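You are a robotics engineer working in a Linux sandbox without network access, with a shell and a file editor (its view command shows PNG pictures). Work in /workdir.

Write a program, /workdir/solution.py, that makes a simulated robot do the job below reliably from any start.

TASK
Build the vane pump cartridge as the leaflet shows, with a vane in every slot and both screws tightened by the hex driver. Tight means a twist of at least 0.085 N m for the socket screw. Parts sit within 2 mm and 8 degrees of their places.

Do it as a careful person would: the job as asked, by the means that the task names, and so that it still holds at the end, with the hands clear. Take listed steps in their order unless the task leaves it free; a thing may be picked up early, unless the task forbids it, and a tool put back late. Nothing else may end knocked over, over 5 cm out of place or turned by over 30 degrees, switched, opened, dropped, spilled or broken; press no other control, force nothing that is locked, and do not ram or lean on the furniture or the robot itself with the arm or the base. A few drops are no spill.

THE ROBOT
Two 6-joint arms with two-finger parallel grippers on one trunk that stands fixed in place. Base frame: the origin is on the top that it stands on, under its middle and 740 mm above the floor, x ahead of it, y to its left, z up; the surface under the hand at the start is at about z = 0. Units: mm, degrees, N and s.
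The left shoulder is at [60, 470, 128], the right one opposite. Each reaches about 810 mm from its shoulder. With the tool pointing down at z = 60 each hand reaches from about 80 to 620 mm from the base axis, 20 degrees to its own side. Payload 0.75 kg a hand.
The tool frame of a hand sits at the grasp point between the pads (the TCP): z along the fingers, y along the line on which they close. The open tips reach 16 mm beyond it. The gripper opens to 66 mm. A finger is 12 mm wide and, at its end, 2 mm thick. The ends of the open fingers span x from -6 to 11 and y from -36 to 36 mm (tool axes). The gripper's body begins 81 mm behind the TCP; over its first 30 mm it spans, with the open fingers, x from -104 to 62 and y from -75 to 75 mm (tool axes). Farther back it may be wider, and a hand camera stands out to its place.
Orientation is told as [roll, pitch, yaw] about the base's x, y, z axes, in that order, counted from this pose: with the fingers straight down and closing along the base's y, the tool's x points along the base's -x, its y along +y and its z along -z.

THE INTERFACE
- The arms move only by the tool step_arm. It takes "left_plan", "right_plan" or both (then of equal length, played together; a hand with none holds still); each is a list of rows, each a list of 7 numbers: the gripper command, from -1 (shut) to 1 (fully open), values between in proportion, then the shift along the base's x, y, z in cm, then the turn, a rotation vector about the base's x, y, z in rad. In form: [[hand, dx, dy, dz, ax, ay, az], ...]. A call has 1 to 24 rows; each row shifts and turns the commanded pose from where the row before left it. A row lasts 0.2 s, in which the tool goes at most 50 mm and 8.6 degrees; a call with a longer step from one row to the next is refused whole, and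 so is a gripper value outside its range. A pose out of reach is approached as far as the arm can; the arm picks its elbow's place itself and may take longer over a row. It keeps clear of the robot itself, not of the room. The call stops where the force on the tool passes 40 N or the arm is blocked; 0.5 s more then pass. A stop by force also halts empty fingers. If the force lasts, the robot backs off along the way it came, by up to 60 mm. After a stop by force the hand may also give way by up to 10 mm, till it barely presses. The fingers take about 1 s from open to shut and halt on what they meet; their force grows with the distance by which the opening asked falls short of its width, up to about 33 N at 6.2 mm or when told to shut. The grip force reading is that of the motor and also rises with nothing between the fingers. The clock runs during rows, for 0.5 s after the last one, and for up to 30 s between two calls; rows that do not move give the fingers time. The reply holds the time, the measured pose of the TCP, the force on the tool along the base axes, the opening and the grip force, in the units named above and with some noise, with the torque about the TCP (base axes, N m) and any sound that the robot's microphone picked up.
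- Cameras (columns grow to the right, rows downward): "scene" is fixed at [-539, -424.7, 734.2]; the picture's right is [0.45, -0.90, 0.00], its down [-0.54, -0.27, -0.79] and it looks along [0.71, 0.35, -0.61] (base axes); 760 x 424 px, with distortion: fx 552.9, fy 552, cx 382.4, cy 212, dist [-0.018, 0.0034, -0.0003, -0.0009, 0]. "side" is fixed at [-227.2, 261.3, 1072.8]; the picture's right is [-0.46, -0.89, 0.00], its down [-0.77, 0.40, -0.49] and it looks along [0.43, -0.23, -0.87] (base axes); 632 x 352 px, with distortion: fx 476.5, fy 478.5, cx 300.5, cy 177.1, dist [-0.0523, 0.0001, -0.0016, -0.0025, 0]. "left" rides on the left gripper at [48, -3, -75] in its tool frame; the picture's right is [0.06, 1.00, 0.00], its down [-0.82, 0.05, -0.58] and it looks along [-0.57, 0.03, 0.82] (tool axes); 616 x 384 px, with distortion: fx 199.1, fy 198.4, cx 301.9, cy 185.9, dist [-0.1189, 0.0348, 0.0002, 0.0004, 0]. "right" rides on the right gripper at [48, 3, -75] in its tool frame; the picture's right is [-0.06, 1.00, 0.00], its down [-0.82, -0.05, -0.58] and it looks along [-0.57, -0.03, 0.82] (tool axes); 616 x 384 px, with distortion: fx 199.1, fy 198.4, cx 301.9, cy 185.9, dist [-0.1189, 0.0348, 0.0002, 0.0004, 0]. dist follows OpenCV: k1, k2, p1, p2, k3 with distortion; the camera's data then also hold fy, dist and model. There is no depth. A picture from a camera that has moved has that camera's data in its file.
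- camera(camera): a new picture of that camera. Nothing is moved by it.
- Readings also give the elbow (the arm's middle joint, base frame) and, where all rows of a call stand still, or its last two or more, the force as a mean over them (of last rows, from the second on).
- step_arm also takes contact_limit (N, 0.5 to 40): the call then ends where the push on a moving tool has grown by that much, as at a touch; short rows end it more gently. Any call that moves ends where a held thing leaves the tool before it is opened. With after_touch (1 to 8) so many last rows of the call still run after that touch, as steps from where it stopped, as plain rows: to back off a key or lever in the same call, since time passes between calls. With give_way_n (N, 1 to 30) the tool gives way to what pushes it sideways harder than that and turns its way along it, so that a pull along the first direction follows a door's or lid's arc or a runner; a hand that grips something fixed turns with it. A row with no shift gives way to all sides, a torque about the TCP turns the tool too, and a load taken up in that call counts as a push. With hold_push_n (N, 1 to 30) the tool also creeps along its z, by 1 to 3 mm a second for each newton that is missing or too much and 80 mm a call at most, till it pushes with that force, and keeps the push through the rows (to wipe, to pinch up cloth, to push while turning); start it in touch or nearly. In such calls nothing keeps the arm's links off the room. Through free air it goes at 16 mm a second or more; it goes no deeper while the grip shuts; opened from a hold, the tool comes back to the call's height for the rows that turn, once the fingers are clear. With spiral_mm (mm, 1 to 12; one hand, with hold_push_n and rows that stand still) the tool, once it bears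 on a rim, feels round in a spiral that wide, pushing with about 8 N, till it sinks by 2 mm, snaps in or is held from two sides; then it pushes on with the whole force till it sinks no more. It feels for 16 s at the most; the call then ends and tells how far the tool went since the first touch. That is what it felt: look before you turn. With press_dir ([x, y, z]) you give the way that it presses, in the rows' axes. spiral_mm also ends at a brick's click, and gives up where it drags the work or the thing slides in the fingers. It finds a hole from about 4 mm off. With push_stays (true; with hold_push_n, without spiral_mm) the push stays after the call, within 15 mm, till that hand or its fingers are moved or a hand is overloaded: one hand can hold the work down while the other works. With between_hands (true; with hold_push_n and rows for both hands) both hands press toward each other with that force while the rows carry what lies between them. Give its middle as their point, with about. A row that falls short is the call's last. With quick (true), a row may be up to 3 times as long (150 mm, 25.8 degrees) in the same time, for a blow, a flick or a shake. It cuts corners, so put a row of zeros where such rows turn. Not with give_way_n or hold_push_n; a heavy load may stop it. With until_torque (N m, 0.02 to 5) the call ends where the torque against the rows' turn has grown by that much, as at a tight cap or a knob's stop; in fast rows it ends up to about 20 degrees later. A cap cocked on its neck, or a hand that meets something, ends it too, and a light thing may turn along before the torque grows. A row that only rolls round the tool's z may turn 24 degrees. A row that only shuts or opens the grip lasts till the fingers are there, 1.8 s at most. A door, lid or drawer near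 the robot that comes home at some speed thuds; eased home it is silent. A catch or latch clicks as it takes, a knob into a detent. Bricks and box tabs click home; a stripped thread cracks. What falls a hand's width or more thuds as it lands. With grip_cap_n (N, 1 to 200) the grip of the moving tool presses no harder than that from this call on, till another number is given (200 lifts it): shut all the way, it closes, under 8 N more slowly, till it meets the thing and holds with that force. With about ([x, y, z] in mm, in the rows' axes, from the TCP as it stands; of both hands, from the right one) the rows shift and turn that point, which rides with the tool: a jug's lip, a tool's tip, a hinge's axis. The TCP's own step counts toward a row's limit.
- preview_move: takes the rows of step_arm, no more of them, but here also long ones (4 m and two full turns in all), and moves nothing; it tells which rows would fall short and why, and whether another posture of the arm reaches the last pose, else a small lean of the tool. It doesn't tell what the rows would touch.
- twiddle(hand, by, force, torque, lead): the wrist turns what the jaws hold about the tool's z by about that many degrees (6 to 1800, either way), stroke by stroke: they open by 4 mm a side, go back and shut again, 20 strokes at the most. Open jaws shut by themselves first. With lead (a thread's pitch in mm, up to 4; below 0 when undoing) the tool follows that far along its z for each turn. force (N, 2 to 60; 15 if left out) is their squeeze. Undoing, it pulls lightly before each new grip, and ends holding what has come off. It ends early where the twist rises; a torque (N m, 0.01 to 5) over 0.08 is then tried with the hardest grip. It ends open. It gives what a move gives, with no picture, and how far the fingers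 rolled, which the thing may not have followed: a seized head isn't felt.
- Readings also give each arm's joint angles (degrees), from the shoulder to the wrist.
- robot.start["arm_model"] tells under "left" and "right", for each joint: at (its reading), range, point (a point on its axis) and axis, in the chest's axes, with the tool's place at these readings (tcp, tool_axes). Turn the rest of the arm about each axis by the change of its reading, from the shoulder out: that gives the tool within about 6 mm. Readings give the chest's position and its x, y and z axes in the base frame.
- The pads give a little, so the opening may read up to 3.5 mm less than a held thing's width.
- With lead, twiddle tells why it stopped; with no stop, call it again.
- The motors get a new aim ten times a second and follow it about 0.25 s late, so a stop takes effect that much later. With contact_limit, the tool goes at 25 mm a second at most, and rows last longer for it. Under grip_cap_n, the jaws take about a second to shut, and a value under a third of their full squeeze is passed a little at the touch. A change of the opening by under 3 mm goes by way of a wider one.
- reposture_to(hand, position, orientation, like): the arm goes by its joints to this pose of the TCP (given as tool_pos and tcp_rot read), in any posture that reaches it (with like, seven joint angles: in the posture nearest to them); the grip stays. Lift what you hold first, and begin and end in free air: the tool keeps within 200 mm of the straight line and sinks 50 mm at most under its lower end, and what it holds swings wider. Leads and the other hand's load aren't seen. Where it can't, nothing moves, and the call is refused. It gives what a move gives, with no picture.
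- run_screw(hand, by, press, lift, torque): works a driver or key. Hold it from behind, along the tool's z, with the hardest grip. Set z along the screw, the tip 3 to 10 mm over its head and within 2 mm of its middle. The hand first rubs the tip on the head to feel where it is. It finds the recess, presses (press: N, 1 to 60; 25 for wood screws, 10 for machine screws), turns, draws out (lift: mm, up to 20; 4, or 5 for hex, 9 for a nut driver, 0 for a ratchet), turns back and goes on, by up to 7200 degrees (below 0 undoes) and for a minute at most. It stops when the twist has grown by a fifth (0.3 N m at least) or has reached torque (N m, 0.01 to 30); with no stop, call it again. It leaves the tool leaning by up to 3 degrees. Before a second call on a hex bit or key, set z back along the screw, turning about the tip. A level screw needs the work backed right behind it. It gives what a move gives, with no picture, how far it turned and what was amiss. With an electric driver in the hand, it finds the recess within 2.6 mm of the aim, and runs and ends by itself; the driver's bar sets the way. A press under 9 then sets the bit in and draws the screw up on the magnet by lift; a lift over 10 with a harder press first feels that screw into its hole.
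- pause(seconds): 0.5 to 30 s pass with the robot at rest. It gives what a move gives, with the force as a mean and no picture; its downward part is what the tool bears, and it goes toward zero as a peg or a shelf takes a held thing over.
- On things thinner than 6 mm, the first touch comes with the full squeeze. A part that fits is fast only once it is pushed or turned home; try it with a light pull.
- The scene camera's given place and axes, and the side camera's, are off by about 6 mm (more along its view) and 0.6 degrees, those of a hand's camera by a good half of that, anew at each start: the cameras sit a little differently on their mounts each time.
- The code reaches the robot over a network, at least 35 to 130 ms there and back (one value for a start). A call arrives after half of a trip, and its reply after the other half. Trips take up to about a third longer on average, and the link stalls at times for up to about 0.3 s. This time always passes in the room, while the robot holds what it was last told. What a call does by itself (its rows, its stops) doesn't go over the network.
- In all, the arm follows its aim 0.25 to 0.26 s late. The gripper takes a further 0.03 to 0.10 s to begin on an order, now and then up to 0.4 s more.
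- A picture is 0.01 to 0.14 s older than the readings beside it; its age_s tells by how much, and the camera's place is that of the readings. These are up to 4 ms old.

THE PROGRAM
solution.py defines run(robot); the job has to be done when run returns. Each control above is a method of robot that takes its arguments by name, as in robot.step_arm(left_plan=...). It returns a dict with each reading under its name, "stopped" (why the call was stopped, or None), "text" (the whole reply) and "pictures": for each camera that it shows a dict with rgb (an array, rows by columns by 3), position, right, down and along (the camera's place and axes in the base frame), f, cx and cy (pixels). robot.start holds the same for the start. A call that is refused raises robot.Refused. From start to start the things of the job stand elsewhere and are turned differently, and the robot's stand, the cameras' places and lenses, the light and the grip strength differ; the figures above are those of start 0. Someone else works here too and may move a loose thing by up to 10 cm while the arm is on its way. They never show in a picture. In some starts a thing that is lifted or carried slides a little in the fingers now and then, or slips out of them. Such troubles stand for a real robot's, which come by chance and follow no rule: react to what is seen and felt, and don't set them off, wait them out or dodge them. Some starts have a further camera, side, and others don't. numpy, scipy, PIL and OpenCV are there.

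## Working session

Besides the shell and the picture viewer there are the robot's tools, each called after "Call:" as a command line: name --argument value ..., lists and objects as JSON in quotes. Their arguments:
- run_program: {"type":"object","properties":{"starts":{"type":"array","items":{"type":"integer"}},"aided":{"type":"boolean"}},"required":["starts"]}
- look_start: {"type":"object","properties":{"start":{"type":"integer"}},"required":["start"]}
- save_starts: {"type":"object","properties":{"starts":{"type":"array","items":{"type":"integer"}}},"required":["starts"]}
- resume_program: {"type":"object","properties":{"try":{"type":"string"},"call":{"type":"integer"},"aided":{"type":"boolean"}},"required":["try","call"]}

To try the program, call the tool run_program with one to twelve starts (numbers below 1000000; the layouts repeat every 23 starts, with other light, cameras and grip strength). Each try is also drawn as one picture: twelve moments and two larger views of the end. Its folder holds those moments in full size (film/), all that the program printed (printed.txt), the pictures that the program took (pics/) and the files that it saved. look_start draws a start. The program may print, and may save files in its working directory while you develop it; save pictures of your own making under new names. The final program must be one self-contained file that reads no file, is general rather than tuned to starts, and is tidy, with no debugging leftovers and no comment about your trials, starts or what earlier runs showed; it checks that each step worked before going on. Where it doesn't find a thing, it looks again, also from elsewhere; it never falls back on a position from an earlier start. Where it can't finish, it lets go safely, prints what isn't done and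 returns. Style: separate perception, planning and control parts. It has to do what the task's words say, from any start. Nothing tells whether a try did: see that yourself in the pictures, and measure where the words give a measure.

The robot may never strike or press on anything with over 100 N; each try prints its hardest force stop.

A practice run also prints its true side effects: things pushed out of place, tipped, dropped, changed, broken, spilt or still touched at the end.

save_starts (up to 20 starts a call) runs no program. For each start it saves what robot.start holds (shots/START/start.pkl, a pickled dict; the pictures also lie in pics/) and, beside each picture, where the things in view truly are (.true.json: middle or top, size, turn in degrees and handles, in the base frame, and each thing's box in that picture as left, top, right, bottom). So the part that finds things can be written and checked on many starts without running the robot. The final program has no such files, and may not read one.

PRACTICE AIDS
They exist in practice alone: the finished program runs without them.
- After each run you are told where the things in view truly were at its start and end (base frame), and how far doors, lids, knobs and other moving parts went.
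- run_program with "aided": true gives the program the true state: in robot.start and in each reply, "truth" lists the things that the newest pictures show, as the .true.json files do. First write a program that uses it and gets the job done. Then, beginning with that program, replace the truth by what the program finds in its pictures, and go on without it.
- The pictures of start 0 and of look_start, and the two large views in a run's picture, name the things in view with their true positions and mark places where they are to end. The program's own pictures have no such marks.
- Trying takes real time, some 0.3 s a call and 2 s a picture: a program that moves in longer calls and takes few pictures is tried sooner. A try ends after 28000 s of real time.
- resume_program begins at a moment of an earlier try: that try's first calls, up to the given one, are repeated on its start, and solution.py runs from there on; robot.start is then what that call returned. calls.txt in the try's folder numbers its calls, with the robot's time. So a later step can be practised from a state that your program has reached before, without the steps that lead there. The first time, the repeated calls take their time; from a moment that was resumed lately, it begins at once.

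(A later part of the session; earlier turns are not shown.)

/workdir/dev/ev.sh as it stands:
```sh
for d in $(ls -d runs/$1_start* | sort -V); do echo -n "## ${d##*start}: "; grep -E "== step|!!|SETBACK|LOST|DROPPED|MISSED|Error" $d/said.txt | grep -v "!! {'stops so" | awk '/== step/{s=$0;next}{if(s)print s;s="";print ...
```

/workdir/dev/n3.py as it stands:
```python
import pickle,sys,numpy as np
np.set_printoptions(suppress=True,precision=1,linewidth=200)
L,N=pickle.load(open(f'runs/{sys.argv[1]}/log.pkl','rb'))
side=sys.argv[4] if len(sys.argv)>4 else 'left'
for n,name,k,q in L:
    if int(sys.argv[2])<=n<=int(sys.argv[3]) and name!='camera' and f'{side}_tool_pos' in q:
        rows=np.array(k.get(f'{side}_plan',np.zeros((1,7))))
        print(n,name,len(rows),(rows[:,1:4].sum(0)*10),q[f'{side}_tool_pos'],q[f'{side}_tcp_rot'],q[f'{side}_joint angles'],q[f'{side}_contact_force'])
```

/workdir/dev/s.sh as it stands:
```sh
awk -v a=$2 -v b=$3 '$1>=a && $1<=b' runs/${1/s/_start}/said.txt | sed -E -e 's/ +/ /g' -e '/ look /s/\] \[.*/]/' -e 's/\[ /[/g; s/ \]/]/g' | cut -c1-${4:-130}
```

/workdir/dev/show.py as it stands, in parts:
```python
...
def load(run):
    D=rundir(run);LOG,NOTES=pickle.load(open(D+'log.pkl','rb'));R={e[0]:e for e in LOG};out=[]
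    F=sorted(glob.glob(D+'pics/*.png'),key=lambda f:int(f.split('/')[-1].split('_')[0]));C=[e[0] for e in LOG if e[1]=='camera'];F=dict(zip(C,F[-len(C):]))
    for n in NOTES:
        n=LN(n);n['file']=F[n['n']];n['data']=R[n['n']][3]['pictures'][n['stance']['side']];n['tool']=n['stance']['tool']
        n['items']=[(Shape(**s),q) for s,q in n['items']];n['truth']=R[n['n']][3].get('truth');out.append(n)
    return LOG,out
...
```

Call:
run_program --starts '[107,112,113,125,89,90,127,128,129,130,131,132]' --aided true

```text
start 107: the program ran to its end; ended at 1772 s after 1151 calls; force stops 0; side effects: none; picture: runs/064_start107/film.png
truly, at the start (base frame, mm): port plate middle [228.0, 53.0, 16.0], turned -8.0 degrees; cam ring middle [63.0, 316.0, 10.0], turned 146.0 degrees; slotted rotor middle [118.0, -26.0, 10.0], turned 123.0 degrees; top plate middle [114.0, 187.0, 12.0], turned -175.0 degrees; vane middle [20.0, -118.0, 14.0], turned -5.0 degrees; vane middle [17.0, -151.0, 14.0], turned -5.0 degrees; vane middle [14.0, -185.0, 14.0], turned -5.0 degrees; vane middle [11.0, -219.0, 14.0], turned -5.0 degrees; vane middle [8.0, -253.0, 14.0], turned -5.0 degrees; vane middle [62.0, -121.0, 14.0], turned -5.0 degrees; vane middle [59.0, -155.0, 14.0], turned -5.0 degrees; vane middle [56.0, -189.0, 14.0], turned -5.0 degrees; vane middle [53.0, -223.0, 14.0], turned -5.0 degrees; vane middle [50.0, -257.0, 14.0], turned -5.0 degrees; locating pin middle [155.0, -273.0, 24.0], turned -73.0 degrees; locating pin middle [165.0, -309.0, 24.0], turned -73.0 degrees
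truly, at the end (base frame, mm): port plate middle [219.0, 1.0, 16.0], turned 43.0 degrees; cam ring middle [219.0, 1.0, 24.0], turned -136.0 degrees; slotted rotor middle [219.0, 1.0, 24.0], turned -138.0 degrees; top plate middle [219.0, 0.0, 46.0], turned -136.0 degrees; vane middle [233.0, 14.0, 24.0], turned 41.0 degrees; vane middle [235.0, -8.0, 24.0], turned -30.0 degrees; vane middle [199.0, -1.0, 24.0], turned 6.0 degrees; vane middle [204.0, 10.0, 24.0], turned -30.0 degrees; vane middle [212.0, 18.0, 24.0], turned 114.0 degrees; vane middle [223.0, 19.0, 24.0], turned 78.0 degrees; vane middle [206.0, -11.0, 24.0], turned 42.0 degrees; vane middle [215.0, -17.0, 24.0], turned -100.0 degrees; vane middle [227.0, -15.0, 24.0], turned -65.0 degrees; vane middle [237.0, 3.0, 24.0], turned -172.0 degrees; locating pin middle [220.0, 35.0, 24.0], turned -57.0 degrees; locating pin middle [218.0, -33.0, 24.0], turned 172.0 degrees
done 1151 1772.0
real 2076 cpu 94

start 112: the program ran to its end; ended at 1658 s after 1101 calls; force stops 0; side effects: none; picture: runs/064_start112/film.png
truly, at the start (base frame, mm): port plate middle [129.0, 44.0, 16.0], turned 119.0 degrees; cam ring middle [138.0, 247.0, 10.0], turned 177.0 degrees; slotted rotor middle [125.0, 343.0, 10.0], turned 119.0 degrees; top plate middle [249.0, 8.0, 12.0], turned 8.0 degrees; vane middle [10.0, -166.0, 14.0], turned -8.0 degrees; vane middle [5.0, -200.0, 14.0], turned -8.0 degrees; vane middle [1.0, -234.0, 14.0], turned -8.0 degrees; vane middle [-4.0, -267.0, 14.0], turned -8.0 degrees; vane middle [-8.0, -301.0, 14.0], turned -8.0 degrees; vane middle [51.0, -172.0, 14.0], turned -8.0 degrees; vane middle [47.0, -205.0, 14.0], turned -8.0 degrees; vane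 middle [42.0, -239.0, 14.0], turned -8.0 degrees; vane middle [38.0, -273.0, 14.0], turned -8.0 degrees; vane middle [33.0, -307.0, 14.0], turned -8.0 degrees; locating pin middle [200.0, -98.0, 24.0], turned -105.0 degrees; locating pin middle [191.0, -135.0, 24.0], turned -105.0 degrees
truly, at the end (base frame, mm): port plate middle [144.0, 22.0, 16.0], turned 49.0 degrees; cam ring middle [144.0, 22.0, 24.0], turned -130.0 degrees; slotted rotor middle [144.0, 22.0, 24.0], turned 119.0 degrees; top plate middle [144.0, 22.0, 46.0], turned 50.0 degrees; locating pin middle [142.0, 56.0, 24.0], turned -89.0 degrees; locating pin middle [147.0, -12.0, 24.0], turned 110.0 degrees; socket screw middle [111.0, 28.0, 29.0], turned -130.0 degrees; socket screw middle [177.0, 15.0, 29.0], turned -57.0 degrees; hex driver middle [157.0, -263.0, 71.0], turned -103.0 degrees; lid middle [550.0, -550.0, 153.0], turned -85.0 degrees; screw block middle [178.0, -181.0, 17.0], turned -105.0 degrees; penetrating oil can middle [550.0, -550.0, 81.0], turned -85.0 degrees; vane block middle [26.0, -211.0, 5.0], turned -95.0 degrees; leaflet middle [450.0, -79.0, 133.0], turned -93.0 degrees
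done 1101 1657.5
real 2000 cpu 89

start 113: the program ran to its end; ended at 1424 s after 930 calls; force stops 0; side effects: none; picture: runs/064_start113/film.png
truly, at the start (base frame, mm): port plate middle [130.0, -80.0, 16.0], turned -82.0 degrees; cam ring middle [118.0, 64.0, 10.0], turned -78.0 degrees; slotted rotor middle [69.0, 167.0, 10.0], turned -122.0 degrees; top plate middle [288.0, 297.0, 12.0], turned -21.0 degrees; vane middle [-1.0, -208.0, 14.0], turned 25.0 degrees; vane middle [14.0, -239.0, 14.0], turned 25.0 degrees; vane middle [29.0, -270.0, 14.0], turned 25.0 degrees; vane middle [43.0, -300.0, 14.0], turned 25.0 degrees; vane middle [58.0, -331.0, 14.0], turned 25.0 degrees; vane middle [37.0, -190.0, 14.0], turned 25.0 degrees; vane middle [52.0, -221.0, 14.0], turned 25.0 degrees; vane middle [67.0, -252.0, 14.0], turned 25.0 degrees; vane middle [81.0, -282.0, 14.0], turned 25.0 degrees; vane middle [96.0, -313.0, 14.0], turned 25.0 degrees; locating pin middle [220.0, -194.0, 24.0], turned -67.0 degrees; locating pin middle [235.0, -229.0, 24.0], turned -67.0 degrees
truly, at the end (base frame, mm): port plate middle [144.0, -54.0, 16.0], turned -134.0 degrees; cam ring middle [144.0, -53.0, 24.0], turned 46.0 degrees; slotted rotor middle [144.0, -54.0, 24.0], turned -62.0 degrees; top plate middle [145.0, -53.0, 46.0], turned 46.0 degrees; locating pin middle [145.0, -87.0, 24.0], turned 125.0 degrees; locating pin middle [144.0, -19.0, 24.0], turned -90.0 degrees; socket screw middle [177.0, -62.0, 29.0], turned -179.0 degrees; socket screw middle [111.0, -45.0, 29.0], turned 106.0 degrees; hex driver middle [283.0, -353.0, 71.0], turned 172.0 degrees; screw block middle [252.0, -274.0, 17.0], turned -67.0 degrees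; vane block middle [49.0, -258.0, 5.0], turned -70.0 degrees; lid middle [550.0, -500.0, 153.0], turned -85.0 degrees; leaflet middle [454.0, -50.0, 133.0], turned -83.0 degrees; penetrating oil can middle [550.0, -500.0, 81.0], turned -85.0 degrees
done 930 1423.6
real 1825 cpu 82

start 125: the program ran to its end; ended at 1788 s after 1206 calls; force stops 0; side effects: none; picture: runs/064_start125/film.png
truly, at the start (base frame, mm): port plate middle [115.0, 34.0, 16.0], turned 6.0 degrees; cam ring middle [108.0, 177.0, 10.0], turned -120.0 degrees; slotted rotor middle [54.0, 319.0, 10.0], turned -17.0 degrees; top plate middle [248.0, 144.0, 12.0], turned 164.0 degrees; vane middle [52.0, -127.0, 14.0], turned 24.0 degrees; vane middle [66.0, -158.0, 14.0], turned 24.0 degrees; vane middle [80.0, -189.0, 14.0], turned 24.0 degrees; vane middle [93.0, -220.0, 14.0], turned 24.0 degrees; vane middle [107.0, -251.0, 14.0], turned 24.0 degrees; vane middle [90.0, -110.0, 14.0], turned 24.0 degrees; vane middle [104.0, -141.0, 14.0], turned 24.0 degrees; vane middle [118.0, -172.0, 14.0], turned 24.0 degrees; vane middle [132.0, -203.0, 14.0], turned 24.0 degrees; vane middle [146.0, -234.0, 14.0], turned 24.0 degrees; locating pin middle [226.0, -68.0, 24.0], turned -86.0 degrees; locating pin middle [229.0, -105.0, 24.0], turned -86.0 degrees
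truly, at the end (base frame, mm): port plate middle [146.0, 30.0, 16.0], turned 49.0 degrees; cam ring middle [146.0, 31.0, 24.0], turned -131.0 degrees; slotted rotor middle [146.0, 31.0, 24.0], turned -21.0 degrees; top plate middle [146.0, 31.0, 46.0], turned -131.0 degrees; locating pin middle [144.0, 65.0, 24.0], turned -49.0 degrees; locating pin middle [149.0, -3.0, 24.0], turned 112.0 degrees; socket screw middle [113.0, 37.0, 29.0], turned -72.0 degrees; socket screw middle [179.0, 24.0, 29.0], turned -12.0 degrees; hex driver middle [238.0, -240.0, 71.0], turned -87.0 degrees; lid middle [550.0, -500.0, 153.0], turned -85.0 degrees; penetrating oil can middle [550.0, -500.0, 81.0], turned -85.0 degrees; screw block middle [231.0, -154.0, 17.0], turned -86.0 degrees; vane block middle [99.0, -192.0, 5.0], turned -66.0 degrees
done 1206 1787.6
real 2073 cpu 89

start 89: the program ran to its end; ended at 1556 s after 1052 calls; force stops 0; side effects: none; picture: runs/064_start89/film.png
truly, at the start (base frame, mm): port plate middle [129.0, 44.0, 16.0], turned 119.0 degrees; cam ring middle [138.0, 247.0, 10.0], turned 177.0 degrees; slotted rotor middle [125.0, 343.0, 10.0], turned 119.0 degrees; top plate middle [249.0, 8.0, 12.0], turned 8.0 degrees; vane middle [10.0, -166.0, 14.0], turned -8.0 degrees; vane middle [5.0, -200.0, 14.0], turned -8.0 degrees; vane middle [1.0, -234.0, 14.0], turned -8.0 degrees; vane middle [-4.0, -267.0, 14.0], turned -8.0 degrees; vane middle [-8.0, -301.0, 14.0], turned -8.0 degrees; vane middle [51.0, -172.0, 14.0], turned -8.0 degrees; vane middle [47.0, -205.0, 14.0], turned -8.0 degrees; vane middle [42.0, -239.0, 14.0], turned -8.0 degrees; vane middle [38.0, -273.0, 14.0], turned -8.0 degrees; vane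 middle [33.0, -307.0, 14.0], turned -8.0 degrees; locating pin middle [200.0, -98.0, 24.0], turned -105.0 degrees; locating pin middle [191.0, -135.0, 24.0], turned -105.0 degrees
truly, at the end (base frame, mm): port plate middle [146.0, 22.0, 16.0], turned 49.0 degrees; cam ring middle [146.0, 22.0, 24.0], turned -131.0 degrees; slotted rotor middle [146.0, 22.0, 24.0], turned 119.0 degrees; top plate middle [145.0, 21.0, 46.0], turned 49.0 degrees; locating pin middle [143.0, 56.0, 24.0], turned -92.0 degrees; locating pin middle [148.0, -12.0, 24.0], turned 110.0 degrees; socket screw middle [112.0, 29.0, 29.0], turned -130.0 degrees; socket screw middle [179.0, 15.0, 29.0], turned -54.0 degrees; hex driver middle [157.0, -265.0, 71.0], turned -105.0 degrees; lid middle [550.0, -550.0, 153.0], turned -85.0 degrees; screw block middle [178.0, -182.0, 17.0], turned -105.0 degrees; penetrating oil can middle [550.0, -550.0, 81.0], turned -85.0 degrees; vane block middle [27.0, -211.0, 5.0], turned -96.0 degrees; leaflet middle [450.0, -79.0, 133.0], turned -93.0 degrees
done 1052 1555.5
real 1880 cpu 77

start 90: the program ran to its end; ended at 1428 s after 975 calls; force stops 0; side effects: none; picture: runs/064_start90/film.png
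truly, at the start (base frame, mm): port plate middle [130.0, -80.0, 16.0], turned -82.0 degrees; cam ring middle [118.0, 64.0, 10.0], turned -78.0 degrees; slotted rotor middle [69.0, 167.0, 10.0], turned -122.0 degrees; top plate middle [288.0, 297.0, 12.0], turned -21.0 degrees; vane middle [-1.0, -208.0, 14.0], turned 25.0 degrees; vane middle [14.0, -239.0, 14.0], turned 25.0 degrees; vane middle [29.0, -270.0, 14.0], turned 25.0 degrees; vane middle [43.0, -300.0, 14.0], turned 25.0 degrees; vane middle [58.0, -331.0, 14.0], turned 25.0 degrees; vane middle [37.0, -190.0, 14.0], turned 25.0 degrees; vane middle [52.0, -221.0, 14.0], turned 25.0 degrees; vane middle [67.0, -252.0, 14.0], turned 25.0 degrees; vane middle [81.0, -282.0, 14.0], turned 25.0 degrees; vane middle [96.0, -313.0, 14.0], turned 25.0 degrees; locating pin middle [220.0, -194.0, 24.0], turned -67.0 degrees; locating pin middle [235.0, -229.0, 24.0], turned -67.0 degrees
truly, at the end (base frame, mm): port plate middle [147.0, -55.0, 16.0], turned -133.0 degrees; cam ring middle [147.0, -55.0, 24.0], turned 47.0 degrees; slotted rotor middle [147.0, -55.0, 24.0], turned -61.0 degrees; top plate middle [147.0, -56.0, 46.0], turned -133.0 degrees; locating pin middle [148.0, -89.0, 24.0], turned 127.0 degrees; locating pin middle [145.0, -21.0, 24.0], turned -91.0 degrees; socket screw middle [180.0, -63.0, 29.0], turned -149.0 degrees; socket screw middle [113.0, -48.0, 29.0], turned 107.0 degrees; hex driver middle [285.0, -352.0, 71.0], turned 173.0 degrees; screw block middle [253.0, -273.0, 17.0], turned -68.0 degrees; vane block middle [49.0, -260.0, 5.0], turned -68.0 degrees; lid middle [550.0, -500.0, 153.0], turned -85.0 degrees; leaflet middle [454.0, -50.0, 133.0], turned -83.0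 degrees; penetrating oil can middle [550.0, -500.0, 81.0], turned -85.0 degrees
done 975 1427.7
real 1821 cpu 77

start 127: the program ran to its end; ended at 1640 s after 1087 calls; force stops 0; side effects: none; picture: runs/064_start127/film.png
truly, at the start (base frame, mm): port plate middle [15.0, 136.0, 16.0], turned 75.0 degrees; cam ring middle [215.0, -227.0, 10.0], turned -101.0 degrees; slotted rotor middle [151.0, 66.0, 10.0], turned 110.0 degrees; top plate middle [144.0, -39.0, 12.0], turned -10.0 degrees; vane middle [279.0, 137.0, 14.0], turned 171.0 degrees; vane middle [284.0, 171.0, 14.0], turned 171.0 degrees; vane middle [290.0, 204.0, 14.0], turned 171.0 degrees; vane middle [295.0, 238.0, 14.0], turned 171.0 degrees; vane middle [300.0, 271.0, 14.0], turned 171.0 degrees; vane middle [238.0, 144.0, 14.0], turned 171.0 degrees; vane middle [243.0, 177.0, 14.0], turned 171.0 degrees; vane middle [248.0, 211.0, 14.0], turned 171.0 degrees; vane middle [253.0, 244.0, 14.0], turned 171.0 degrees; vane middle [259.0, 278.0, 14.0], turned 171.0 degrees; locating pin middle [143.0, 148.0, 24.0], turned 92.0 degrees; locating pin middle [142.0, 186.0, 24.0], turned 92.0 degrees
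truly, at the end (base frame, mm): port plate middle [229.0, 13.0, 16.0], turned 82.0 degrees; cam ring middle [230.0, 13.0, 24.0], turned -98.0 degrees; slotted rotor middle [229.0, 13.0, 24.0], turned -135.0 degrees; top plate middle [230.0, 13.0, 46.0], turned -98.0 degrees; locating pin middle [209.0, 40.0, 24.0], turned -37.0 degrees; socket screw middle [198.0, 1.0, 29.0], turned -21.0 degrees; socket screw middle [261.0, 26.0, 29.0], turned -8.0 degrees; hex driver middle [141.0, 318.0, 71.0], turned 93.0 degrees; screw block middle [142.0, 235.0, 17.0], turned 91.0 degrees; vane block middle [258.0, 211.0, 5.0], turned 81.0 degrees
done 1087 1639.6
real 1949 cpu 88

start 128: the program ran to its end; ended at 1598 s after 1079 calls; force stops 0; side effects: none; picture: runs/064_start128/film.png
truly, at the start (base frame, mm): port plate middle [174.0, -95.0, 16.0], turned -46.0 degrees; cam ring middle [105.0, 97.0, 10.0], turned -90.0 degrees; slotted rotor middle [259.0, 214.0, 10.0], turned -108.0 degrees; top plate middle [265.0, 103.0, 12.0], turned -2.0 degrees; vane middle [25.0, -125.0, 14.0], turned -5.0 degrees; vane middle [22.0, -159.0, 14.0], turned -5.0 degrees; vane middle [19.0, -193.0, 14.0], turned -5.0 degrees; vane middle [16.0, -227.0, 14.0], turned -5.0 degrees; vane middle [13.0, -261.0, 14.0], turned -5.0 degrees; vane middle [67.0, -129.0, 14.0], turned -5.0 degrees; vane middle [64.0, -163.0, 14.0], turned -5.0 degrees; vane middle [61.0, -197.0, 14.0], turned -5.0 degrees; vane middle [57.0, -231.0, 14.0], turned -5.0 degrees; vane middle [54.0, -265.0, 14.0], turned -5.0 degrees; locating pin middle [149.0, -251.0, 24.0], turned -70.0 degrees; locating pin middle [162.0, -287.0, 24.0], turned -70.0 degrees
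truly, at the end (base frame, mm): port plate middle [172.0, -62.0, 16.0], turned -135.0 degrees; cam ring middle [172.0, -62.0, 24.0], turned -135.0 degrees; slotted rotor middle [172.0, -62.0, 24.0], turned -100.0 degrees; top plate middle [173.0, -62.0, 46.0], turned 45.0 degrees; vane middle [185.0, -49.0, 24.0], turned 44.0 degrees; vane middle [158.0, -75.0, 24.0], turned 44.0 degrees; vane middle [154.0, -64.0, 24.0], turned 8.0 degrees; vane middle [156.0, -53.0, 24.0], turned -28.0 degrees; vane middle [164.0, -45.0, 24.0], turned 116.0 degrees; locating pin middle [172.0, -28.0, 24.0], turned -59.0 degrees; locating pin middle [173.0, -96.0, 24.0], turned 107.0 degrees; socket screw middle [139.0, -53.0, 29.0], turned -15.0 degrees; socket screw middle [205.0, -71.0, 29.0], turned -166.0 degrees; hex driver middle [208.0, -411.0, 71.0], turned 141.0 degrees; screw block middle [177.0, -331.0, 17.0], turned -69.0 degrees; vane block middle [39.0, -203.0, 5.0], turned -95.0 degrees
done 1079 1597.8
real 1970 cpu 80

start 129: the program ran to its end; ended at 1400 s after 933 calls; force stops 0; side effects: none; picture: runs/064_start129/film.png
truly, at the start (base frame, mm): port plate middle [161.0, 99.0, 16.0], turned 1.0 degrees; cam ring middle [104.0, 216.0, 10.0], turned 9.0 degrees; slotted rotor middle [-19.0, 158.0, 10.0], turned 110.0 degrees; top plate middle [287.0, 322.0, 12.0], turned -118.0 degrees; vane middle [84.0, -166.0, 14.0], turned -27.0 degrees; vane middle [69.0, -196.0, 14.0], turned -27.0 degrees; vane middle [54.0, -227.0, 14.0], turned -27.0 degrees; vane middle [39.0, -257.0, 14.0], turned -27.0 degrees; vane middle [23.0, -288.0, 14.0], turned -27.0 degrees; vane middle [76.0, -276.0, 14.0], turned -27.0 degrees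; vane middle [61.0, -306.0, 14.0], turned -27.0 degrees; locating pin middle [207.0, 0.0, 24.0], turned -64.0 degrees; locating pin middle [223.0, -34.0, 24.0], turned -64.0 degrees; socket screw middle [240.0, -68.0, 25.0], turned -64.0 degrees; socket screw middle [257.0, -102.0, 25.0], turned -64.0 degrees; hex driver middle [281.0, -153.0, 71.0], turned -64.0 degrees
truly, at the end (base frame, mm): port plate middle [133.0, -55.0, 16.0], turned 51.0 degrees; cam ring middle [133.0, -55.0, 24.0], turned 51.0 degrees; slotted rotor middle [133.0, -55.0, 24.0], turned 88.0 degrees; top plate middle [132.0, -55.0, 46.0], turned -129.0 degrees; locating pin middle [129.0, -21.0, 24.0], turned -45.0 degrees; locating pin middle [136.0, -89.0, 24.0], turned 137.0 degrees; socket screw middle [100.0, -50.0, 29.0], turned -143.0 degrees; socket screw middle [167.0, -61.0, 29.0], turned -27.0 degrees; lid middle [550.0, -450.0, 153.0], turned -85.0 degrees; hex driver middle [280.0, -154.0, 71.0], turned -64.0 degrees; penetrating oil can middle [550.0, -450.0, 81.0], turned -85.0 degrees; vane block middle [68.0, -211.0, 5.0], turned -118.0 degrees; screw block middle [244.0, -77.0, 17.0], turned -64.0 degrees
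done 933 1399.8
real 1792 cpu 87

start 130: the program ran to its end; ended at 1502 s after 1012 calls; force stops 0; side effects: none; picture: runs/064_start130/film.png
truly, at the start (base frame, mm): port plate middle [228.0, 53.0, 16.0], turned -8.0 degrees; cam ring middle [63.0, 316.0, 10.0], turned 146.0 degrees; slotted rotor middle [118.0, -26.0, 10.0], turned 123.0 degrees; top plate middle [114.0, 187.0, 12.0], turned -175.0 degrees; vane middle [20.0, -118.0, 14.0], turned -5.0 degrees; vane middle [17.0, -151.0, 14.0], turned -5.0 degrees; vane middle [14.0, -185.0, 14.0], turned -5.0 degrees; vane middle [11.0, -219.0, 14.0], turned -5.0 degrees; vane middle [8.0, -253.0, 14.0], turned -5.0 degrees; vane middle [59.0, -155.0, 14.0], turned -5.0 degrees; vane middle [56.0, -189.0, 14.0], turned -5.0 degrees; vane middle [53.0, -223.0, 14.0], turned -5.0 degrees; vane middle [50.0, -257.0, 14.0], turned -5.0 degrees; locating pin middle [155.0, -273.0, 24.0], turned -73.0 degrees; locating pin middle [165.0, -309.0, 24.0], turned -73.0 degrees; socket screw middle [176.0, -346.0, 25.0], turned -73.0 degrees
truly, at the end (base frame, mm): port plate middle [220.0, 4.0, 16.0], turned 44.0 degrees; cam ring middle [219.0, 4.0, 24.0], turned 45.0 degrees; slotted rotor middle [220.0, 4.0, 24.0], turned 117.0 degrees; top plate middle [220.0, 4.0, 46.0], turned -135.0 degrees; locating pin middle [220.0, 38.0, 24.0], turned -58.0 degrees; locating pin middle [219.0, -30.0, 24.0], turned 125.0 degrees; socket screw middle [187.0, 14.0, 29.0], turned -13.0 degrees; hex driver middle [203.0, -438.0, 71.0], turned -73.0 degrees; screw block middle [179.0, -355.0, 17.0], turned -74.0 degrees; vane block middle [35.0, -197.0, 5.0], turned -95.0 degrees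; lid middle [550.0, -550.0, 153.0], turned -85.0 degrees; penetrating oil can middle [550.0, -550.0, 81.0], turned -85.0 degrees; leaflet middle [403.0, 35.0, 133.0], turned -87.0 degrees
done 1012 1501.4
real 1865 cpu 81

start 131: the program ran to its end; ended at 1830 s after 1145 calls; force stops 0; side effects: none; picture: runs/064_start131/film.png
truly, at the start (base frame, mm): port plate middle [128.0, 36.0, 16.0], turned -112.0 degrees; cam ring middle [3.0, 134.0, 10.0], turned 113.0 degrees; slotted rotor middle [-89.0, 301.0, 10.0], turned -72.0 degrees; top plate middle [8.0, 315.0, 12.0], turned 177.0 degrees; vane middle [6.0, -99.0, 14.0], turned -3.0 degrees; vane middle [5.0, -133.0, 14.0], turned -3.0 degrees; vane middle [3.0, -167.0, 14.0], turned -3.0 degrees; vane middle [1.0, -201.0, 14.0], turned -3.0 degrees; vane middle [0.0, -235.0, 14.0], turned -3.0 degrees; vane middle [48.0, -101.0, 14.0], turned -3.0 degrees; vane middle [47.0, -135.0, 14.0], turned -3.0 degrees; vane middle [45.0, -169.0, 14.0], turned -3.0 degrees; vane middle [43.0, -203.0, 14.0], turned -3.0 degrees; vane middle [42.0, -237.0, 14.0], turned -3.0 degrees; locating pin middle [135.0, -103.0, 24.0], turned -57.0 degrees; locating pin middle [156.0, -134.0, 24.0], turned -57.0 degrees
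truly, at the end (base frame, mm): port plate middle [152.0, 26.0, 16.0], turned -131.0 degrees; cam ring middle [152.0, 26.0, 24.0], turned 50.0 degrees; slotted rotor middle [153.0, 26.0, 24.0], turned -99.0 degrees; top plate middle [153.0, 26.0, 46.0], turned -132.0 degrees; locating pin middle [213.0, 135.0, 4.0], turned -131.0 degrees; locating pin middle [155.0, -8.0, 24.0], turned 49.0 degrees; socket screw middle [119.0, 33.0, 29.0], turned -61.0 degrees; socket screw middle [186.0, 20.0, 34.0], turned -136.0 degrees; hex driver middle [255.0, -193.0, 12.0], turned -155.0 degrees; screw block middle [181.0, -175.0, 17.0], turned -57.0 degrees; vane block middle [27.0, -195.0, 5.0], turned -95.0 degrees; lid middle [500.0, -400.0, 153.0], turned -85.0 degrees; penetrating oil can middle [500.0, -400.0, 81.0], turned -85.0 degrees; leaflet middle [430.0, 185.0, 133.0], turned -106.0 degrees
FAILED 21 tighten screw 2 1145 Trouble('the fingers missed the hex driver')
real 1947 cpu 95

start 132: the program ran to its end; ended at 1634 s after 1094 calls; force stops 0; side effects: none; picture: runs/064_start132/film.png
truly, at the start (base frame, mm): port plate middle [196.0, -6.0, 16.0], turned -15.0 degrees; cam ring middle [-4.0, 121.0, 10.0], turned 86.0 degrees; slotted rotor middle [66.0, 276.0, 10.0], turned -112.0 degrees; top plate middle [245.0, 208.0, 12.0], turned -38.0 degrees; vane middle [39.0, -118.0, 14.0], turned -19.0 degrees; vane middle [27.0, -150.0, 14.0], turned -19.0 degrees; vane middle [16.0, -182.0, 14.0], turned -19.0 degrees; vane middle [5.0, -214.0, 14.0], turned -19.0 degrees; vane middle [-7.0, -246.0, 14.0], turned -19.0 degrees; vane middle [78.0, -132.0, 14.0], turned -19.0 degrees; vane middle [67.0, -164.0, 14.0],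 turned -19.0 degrees; vane middle [56.0, -196.0, 14.0], turned -19.0 degrees; vane middle [44.0, -228.0, 14.0], turned -19.0 degrees; vane middle [33.0, -260.0, 14.0], turned -19.0 degrees; locating pin middle [204.0, -162.0, 24.0], turned -64.0 degrees; locating pin middle [220.0, -196.0, 24.0], turned -64.0 degrees
truly, at the end (base frame, mm): port plate middle [197.0, -6.0, 16.0], turned 43.0 degrees; cam ring middle [197.0, -5.0, 24.0], turned 43.0 degrees; slotted rotor middle [197.0, -5.0, 24.0], turned -101.0 degrees; top plate middle [196.0, -5.0, 46.0], turned -137.0 degrees; vane middle [212.0, -14.0, 24.0], turned -29.0 degrees; vane middle [189.0, 11.0, 24.0], turned 115.0 degrees; vane middle [179.0, -8.0, 24.0], turned 7.0 degrees; vane middle [183.0, -17.0, 24.0], turned 43.0 degrees; vane middle [204.0, -22.0, 24.0], turned -66.0 degrees; vane middle [200.0, 13.0, 24.0], turned -101.0 degrees; locating pin middle [198.0, 28.0, 24.0], turned -96.0 degrees; locating pin middle [195.0, -39.0, 24.0], turned 102.0 degrees; socket screw middle [164.0, 4.0, 29.0], turned -17.0 degrees; socket screw middle [229.0, -16.0, 29.0], turned -48.0 degrees; hex driver middle [276.0, -316.0, 71.0], turned -64.0 degrees; screw block middle [239.0, -239.0, 17.0], turned -64.0 degrees
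done 1094 1634.1
real 2030 cpu 83
```

```bash
cd /workdir; bash dev/ev.sh 064; grep -E "== step" runs/064_start131/said.txt | tail -7; python3 - <<'E'
import pickle
L,N=pickle.load(open('runs/064_start131/log.pkl','rb'))
last=None
for n,name,k,q in L:
    T=q.get('truth',[])
    pins=[t['centre'] for t in T if t['name']=='locating pin']
    if n>400 and name=='camera' and any(abs(p[2]-24)>1 for p in pins):
        if str(pins)!=last: print(n,pins,[(t['name'],t['centre']) for t in T if t['name'] in('top plate','hex driver')])
        last=str(pins)
E
```

```text
## 89: 
## 90: 
## 107:  [6 cam ring ] 169 left 169 DROPPED ('cam ring' [16 vane ] 499 MISSED vane False
## 112: 
## 113: 
## 125:  [12 vane ] 373 MISSED vane True
## 127:  [5 rotor ] 130 LOST rotor
## 128:  [11 vane ] 320 MISSED vane True [17 top plate ] 501 MISSED top plate True
## 129:  [2 stand the port plate in reach t ] 42 left 42 DROPPED ('port plate' [18 screw ] 467 OOR
## 130: 
## 131:  [6 cam ring ] 192 MISSED cam ring True 207 MISSED cam ring True [20 tighten screw ] 767 SETBACK regrip [21 tighten screw ]1038 SETBACK regrip1062 {'heard': 'thud, thud'}1077 SETBACK the fingers missed the hex driver1086 SETBACK the fingers missed the hex driver1094 SETBACK the fingers missed the hex driver1106 SETBACK the fingers missed the hex driver1117 SETBACK the fingers missed the hex driver1126 SETBACK the fingers missed the hex driver1136 SETBACK the fingers missed the hex driver1145 SETBACK the fingers missed the hex driver
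## 132: 
 471 == step 15 fit vane 9 of 10 t 786.3
 499 == step 16 fit vane 10 of 10 t 830.3
 525 == step 17 fit top plate 1 of 1 t 873.1
 555 == step 18 fit screw 1 of 2 t 927.1
 592 == step 19 fit screw 2 of 2 t 987.5
 621 == step 20 tighten screw 1 t 1033.9
 914 == step 21 tighten screw 2 t 1466.7
401 [[213.0, 135.0, 4.0], [156.0, -9.0, 24.0]] [('top plate', [8.0, 315.0, 12.0])]
592 [[213.0, 135.0, 4.0], [156.0, -8.0, 24.0]] [('top plate', [153.0, 26.0, 46.0])]
621 [[213.0, 135.0, 4.0], [156.0, -9.0, 24.0]] [('top plate', [153.0, 26.0, 46.0])]
682 [[213.0, 135.0, 4.0], [155.0, -8.0, 24.0]] [('top plate', [153.0, 26.0, 46.0])]
```

View /workdir/runs/064_start131/film.png

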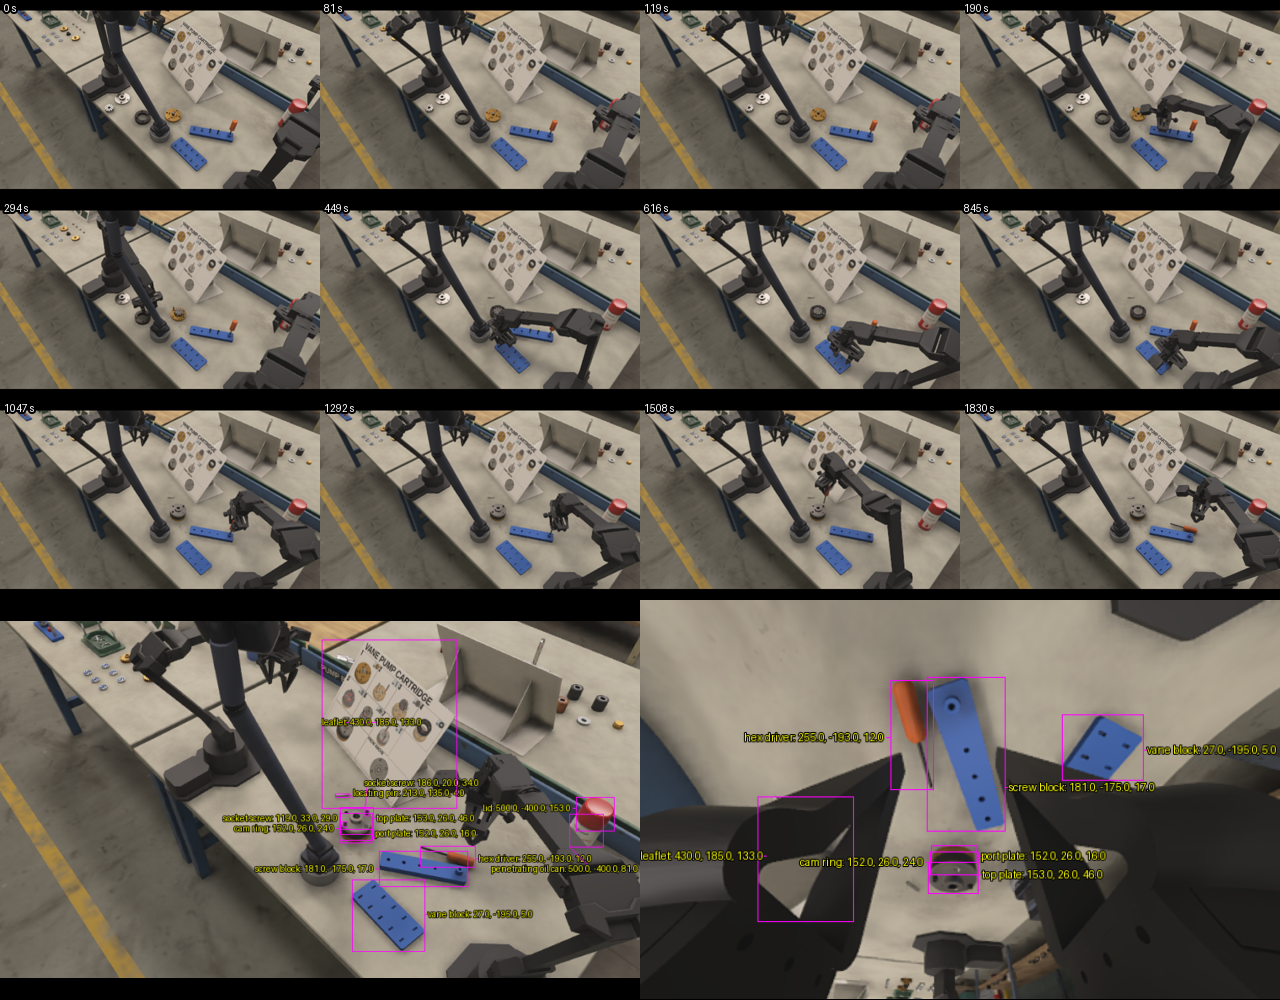

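```bash
cd /workdir && bash dev/s.sh 064s131 150 245 150; python3 - <<'E'
import pickle
L,N=pickle.load(open('runs/064_start131/log.pkl','rb'))
for n,name,k,q in L:
    T=q.get('truth',[])
    if 170<n<240 and name=='camera':
        print(n,[(t['name'][:4],[int(c) for c in t['centre']],t.get('yaw'),t.get('tilt')) for t in T if t['name'] in('cam ring','locating pin','port plate')])
E
python3 dev/n3.py 064_start131 186 194;python3 dev/n3.py 064_start131 201 209
```

```text
 154 settled 2 [0.55 -0.92 0.33 -0.05 -0.2 -0.01]
 155 look port plate 185 236 [-0.03 -0.63 0.31 0.07 0.33 -0.01]
 155 spin -0.1 132 189 [-0.08 -0.38]
 155 == step 6 fit cam ring 1 of 1 t 281.2
 155 TAKE cam ring left 2 10
 157 settled 1 [1.57 -0.41 1.6 -0.21 -0.07 0.06]
 158 look cam ring 233 267 [-2.48 -1.72 1.45 0.09 -0.26 -0.35]
 159 settled 1 [0.32 2.31 -0.54 0.17 0.09 0.14]
 160 look cam ring 234 268 [-0.07 0.12 -0.16 0.11 -0.34 -0.06]
 162 settled 2 [-0.72 -0.59 -0.71 0.1 -0.08 -0.26]
 168 settled 6 [-0.41 -0.21 -0.08 0.2 -0.05 0.17]
 169 gripped 16.8 24.0 [0.13 0.86 -1.03 0.12 0.03 -0.27]
 170 INSERT cam ring 3
 172 settled 1 [-0.18 -0.1 2.2 -0.23 -0.1 0.1]
 173 held cam ring 67 162 [-4.21 -1.06 -0.46 -2.13 -0.56 -0.71]
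 173 look port plate 192 225 [-1.1 -0.25 -0.05 0.07 0.08 0.33]
 173 spin -0.2 151 189 [-0.07 -0.4]
 174 settled 1 [-0.44 0.32 -3.32 0.18 0.05 0.14]
 175 held cam ring 62 163 [-3.79 -1.4 -0.72 -2.03 -0.65 -0.11]
 175 look port plate 189 220 [0. 0.13 0.26 0.22 -0.22 0.04]
 175 spin -0.3 141 189 [-0.04 -0.43]
 176 settled 1 [2.08 1.35 1.19 0.16 -0.03 0.03]
 177 held cam ring 108 166 [-5.1 -0.13 -0.13 -0.7 -0.36 2.29]
 177 look port plate 141 164 [-0.23 0.06 0.08 0.22 0.14 -0.07]
 177 spin -0.3 137 170 [0.03 -0.41]
 178 settled 1 [-0.41 -0.83 -1.59 -0.37 0.35 -0.07]
 186 settled 8 [-0.76 0.04 -1.52 0.17 -0.05 0.13]
 191 lowered 19.1 17.6 23.7 [-0.3, -1.8, 8.6]
 192 held cam ring 117 154 [0.17 0.88 -7.35 -8.19 1.66 0.14]
 192 MISSED cam ring True
 193 held cam ring 130 153 [-0.07 0.09 -0.24 -1.21 0.53 4.62]
 195 settled 1 [0.4 -0.88 -2.38 0.16 0.1 -0.12]
 196 held cam ring 63 152 [0.5 -1.08 -0.17 1.83 0.68 1.35]
 196 look port plate 157 194 [-0.12 0.33 -1.04 0.26 0.05 -0.03]
 196 spin -0.3 150 189 [0.04 -0.33]
 197 settled 1 [1.14 0.3 -0.23 -0.11 -0.18 0.13]
 198 held cam ring 60 141 [-0.31 1.69 0.92 0.87 -1.06 -0.49]
 198 look port plate 134 156 [-0.25 0.31 0.37 0. 0.06 0.08]
 198 spin -0.4 136 179 [0.04 -0.32]
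 199 settled 1 [-0.42 -0.01 1.13 -0.1 0.23 0.13]
 205 settled 6 [0.12 -0.11 0.32 0.05 0.01 0.21]
 207 lowered 17.2 3.6 10.9 [-1.6, -1.1, 14.9]
 207 MISSED cam ring True
 208 held cam ring 133 158 [-0.07 -0.28 4.03 6.43 -3.92 -0.04]
 210 settled 1 [0.3 -0.44 -2.62 0.57 -0.11 -0.03]
 211 held cam ring 146 165 [-0.44 -0.62 2.35 3.93 2.93 1.32]
 211 look port plate 173 214 [0.1 -0.22 -0.15 -0.07 -0.11 -0.06]
 211 spin -0.5 134 189 [-0.01 -0.4]
 212 settled 1 [-1.57 0.6 -0.6 0.12 0.11 -0.35]
 213 held cam ring 133 162 [-0. 0.02 0.1 0.12 -0.01 0.06]
 213 look port plate 132 163 [0.5 -0.08 -0.28 -0.15 0.09 -0.27]
 213 spin -0.4 138 181 [-0.02 -0.36]
 214 settled 1 [-0.74 0.54 0.41 -0.14 -0.03 0.13]
 228 UNSETTLED 14 [0.16 1.46 -1.65 -0.03 -0.06 0.1]
 232 lowered 19.1 20.6 20.2 [-0.3, -2.7, 1.3]
 233 held cam ring 144 165 [0.09 -0.14 0.1 0.3 0.2 -0.06]
 237 settled 1 [0.3 -0.2 2.67 -0.1 -0.09 0.27]
 238 look port plate 262 319 [-2.23 3.71 0.16 0.15 0.08 1.81]
 238 spin -0.7 137 189 [1.43 -0.06]
 238 == step 7 fit vane 1 of 10 t 405.1
 238 SLIDE vane block [3.47 -19.7 0. 0. 0. 0.]
 238 TAKE vane right 1 0
 241 settled 1 [-1.41 -1.02 -0.96 0.07 0.03 0.08]
 242 look vane block 234 240 [-0.05 1.52 -0.37 -0.33 -0.32 0.17]
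 243 settled 1 [-0.68 0.36 0.64 0.29 -0. 0.06]
 244 look vane block 209 213 [0.31 0.24 0.19 -0.25 -0.16 0.01]
 245 settled 1 [1.01 0.18 -1.2 -0. 0.16 0.09]
173 [('port', [154, 22, 16], -130.0, 0), ('cam ', [185, 94, 87], 42.0, 0), ('loca', [151, 56, 24], -50.0, 0), ('loca', [156, -12, 24], 50.0, 0)]
175 [('port', [154, 22, 16], -130.0, 0), ('cam ', [184, 94, 81], 42.0, 1), ('loca', [151, 56, 24], -50.0, 0), ('loca', [156, -12, 24], 50.0, 0)]
177 [('port', [154, 22, 16], -130.0, 0), ('cam ', [208, 70, 77], 42.0, 0), ('loca', [151, 56, 24], -50.0, 0), ('loca', [156, -12, 24], 50.0, 0)]
192 [('port', [154, 22, 16], -130.0, 0), ('cam ', [156, 19, 49], 44.0, 9), ('loca', [151, 55, 24], -50.0, 4), ('loca', [156, -13, 24], 50.0, 5)]
193 [('port', [154, 22, 16], -130.0, 0), ('cam ', [156, 19, 49], 44.0, 9), ('loca', [151, 55, 24], -50.0, 4), ('loca', [156, -13, 24], 50.0, 5)]
196 [('port', [154, 22, 16], -130.0, 0), ('cam ', [169, 96, 74], 49.0, 10), ('loca', [151, 56, 24], -50.0, 0), ('loca', [156, -12, 24], 52.0, 0)]
198 [('port', [154, 22, 16], -130.0, 0), ('cam ', [198, 76, 71], 48.0, 10), ('loca', [151, 56, 24], -50.0, 0), ('loca', [156, -12, 24], 52.0, 0)]
208 [('port', [154, 22, 16], -131.0, 0), ('cam ', [154, 18, 50], 50.0, 8), ('loca', [151, 53, 24], -54.0, 9), ('loca', [157, -13, 24], 53.0, 2)]
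211 [('port', [154, 21, 16], -131.0, 0), ('cam ', [170, 96, 78], 48.0, 5), ('loca', [211, 133, 4], 49.0, 90), ('loca', [156, -12, 24], 53.0, 0)]
213 [('port', [154, 21, 16], -131.0, 0), ('cam ', [201, 75, 76], 48.0, 5), ('loca', [213, 135, 4], -131.0, 90), ('loca', [156, -12, 24], 53.0, 0)]
233 [('port', [154, 21, 16], -131.0, 0), ('cam ', [154, 21, 39], 49.0, 0), ('loca', [213, 135, 4], -131.0, 90), ('loca', [156, -13, 24], 53.0, 1)]
238 [('port', [153, 26, 16], -131.0, 0), ('cam ', [152, 25, 24], 51.0, 0), ('loca', [213, 135, 4], -131.0, 90), ('loca', [156, -9, 24], 51.0, 2)]
186 step_arm 5 [-0.7 -0.8 -0.6] [157.0, -18.5, 68.0] [-1.8, -3.0, 6.3] [79.9, 30.6, 0.0, 76.5, -2.9, 70.8, 87.1] [-0.3, 0.1, 0.3]
187 step_arm 3 [ 0.5 -0.  -8. ] [156.7, -18.6, 62.0] [-2.0, -2.9, 6.4] [79.9, 30.9, 0.0, 77.2, -2.9, 69.7, 87.2] [0.5, -3.1, 5.7]
188 step_arm 3 [ 0.4 -0.  -6. ] [157.0, -19.7, 59.1] [-2.5, -3.0, 6.4] [79.9, 31.0, 0.0, 77.7, -2.9, 68.6, 87.2] [-0.4, -2.4, 7.2]
189 step_arm 1 [ 0.2 -0.  -2.9] [156.8, -20.0, 55.4] [-2.3, -2.9, 6.3] [79.9, 31.4, 0.0, 77.7, -2.9, 68.3, 87.2] [-0.6, 1.6, 6.7]
190 step_arm 2 [ 0.2 -0.  -3.7] [157.2, -20.2, 52.0] [-2.5, -2.9, 6.4] [79.9, 31.5, 0.0, 78.1, -2.9, 67.6, 87.2] [1.0, -3.0, 8.7]
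191 step_arm 2 [ 0.2 -0.  -3.1] [157.5, -20.9, 50.4] [-2.8, -2.9, 6.4] [79.8, 31.6, 0.0, 78.4, -2.9, 67.1, 87.2] [-0.3, -1.8, 8.6]
194 step_arm 5 [ 0.7 -3.6 63.9] [157.9, -19.4, 84.1] [-1.6, -3.0, 6.4] [79.8, 30.2, 0.0, 74.1, -3.0, 74.0, 87.0] [0.6, -5.2, -11.9]
201 step_arm 5 [-0.3  0.6 -5.7] [157.1, -17.1, 64.2] [-11.7, -3.7, 11.0] [80.3, 24.8, 0.0, 88.0, -4.7, 55.6, 93.1] [0.2, -2.9, 6.1]
202 step_arm 5 [-0.2 -0.2  1.1] [156.3, -15.1, 63.3] [-10.6, -3.7, 11.3] [80.4, 25.1, 0.0, 87.6, -4.7, 56.9, 93.5] [0.2, -1.0, 2.9]
203 step_arm 5 [ 0.4 -1.6  1.7] [157.0, -15.5, 65.1] [-11.5, -4.0, 11.1] [80.4, 24.5, 0.0, 88.2, -5.0, 55.9, 93.5] [-0.8, 3.1, 3.7]
204 step_arm 5 [-0.1 -1.3  0.5] [157.0, -16.4, 64.9] [-11.4, -4.0, 11.1] [80.4, 24.8, 0.0, 87.9, -5.0, 56.2, 93.4] [-0.4, -0.5, 3.8]
205 step_arm 5 [-0.1 -0.7  0.6] [156.6, -17.3, 65.5] [-11.5, -3.9, 10.8] [80.4, 24.7, 0.0, 87.8, -4.8, 56.1, 93.1] [-0.2, 2.1, 3.9]
206 step_arm 3 [ 0.4 -0.  -8. ] [157.1, -19.2, 62.6] [-12.0, -3.9, 10.7] [80.4, 25.0, 0.0, 87.9, -4.9, 55.1, 93.0] [-1.4, 2.5, 8.5]
207 step_arm 1 [ 0.1 -0.  -2.9] [157.1, -20.3, 61.9] [-12.4, -3.9, 10.8] [80.4, 25.0, 0.0, 88.1, -4.9, 54.6, 93.2] [-1.6, -1.1, 14.9]
209 step_arm 4 [ 0.8 -3.9 50.2] [157.4, -19.7, 80.7] [-11.0, -4.1, 10.5] [80.4, 24.4, 0.0, 85.1, -4.8, 59.6, 92.5] [0.6, -4.4, -13.0]
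```

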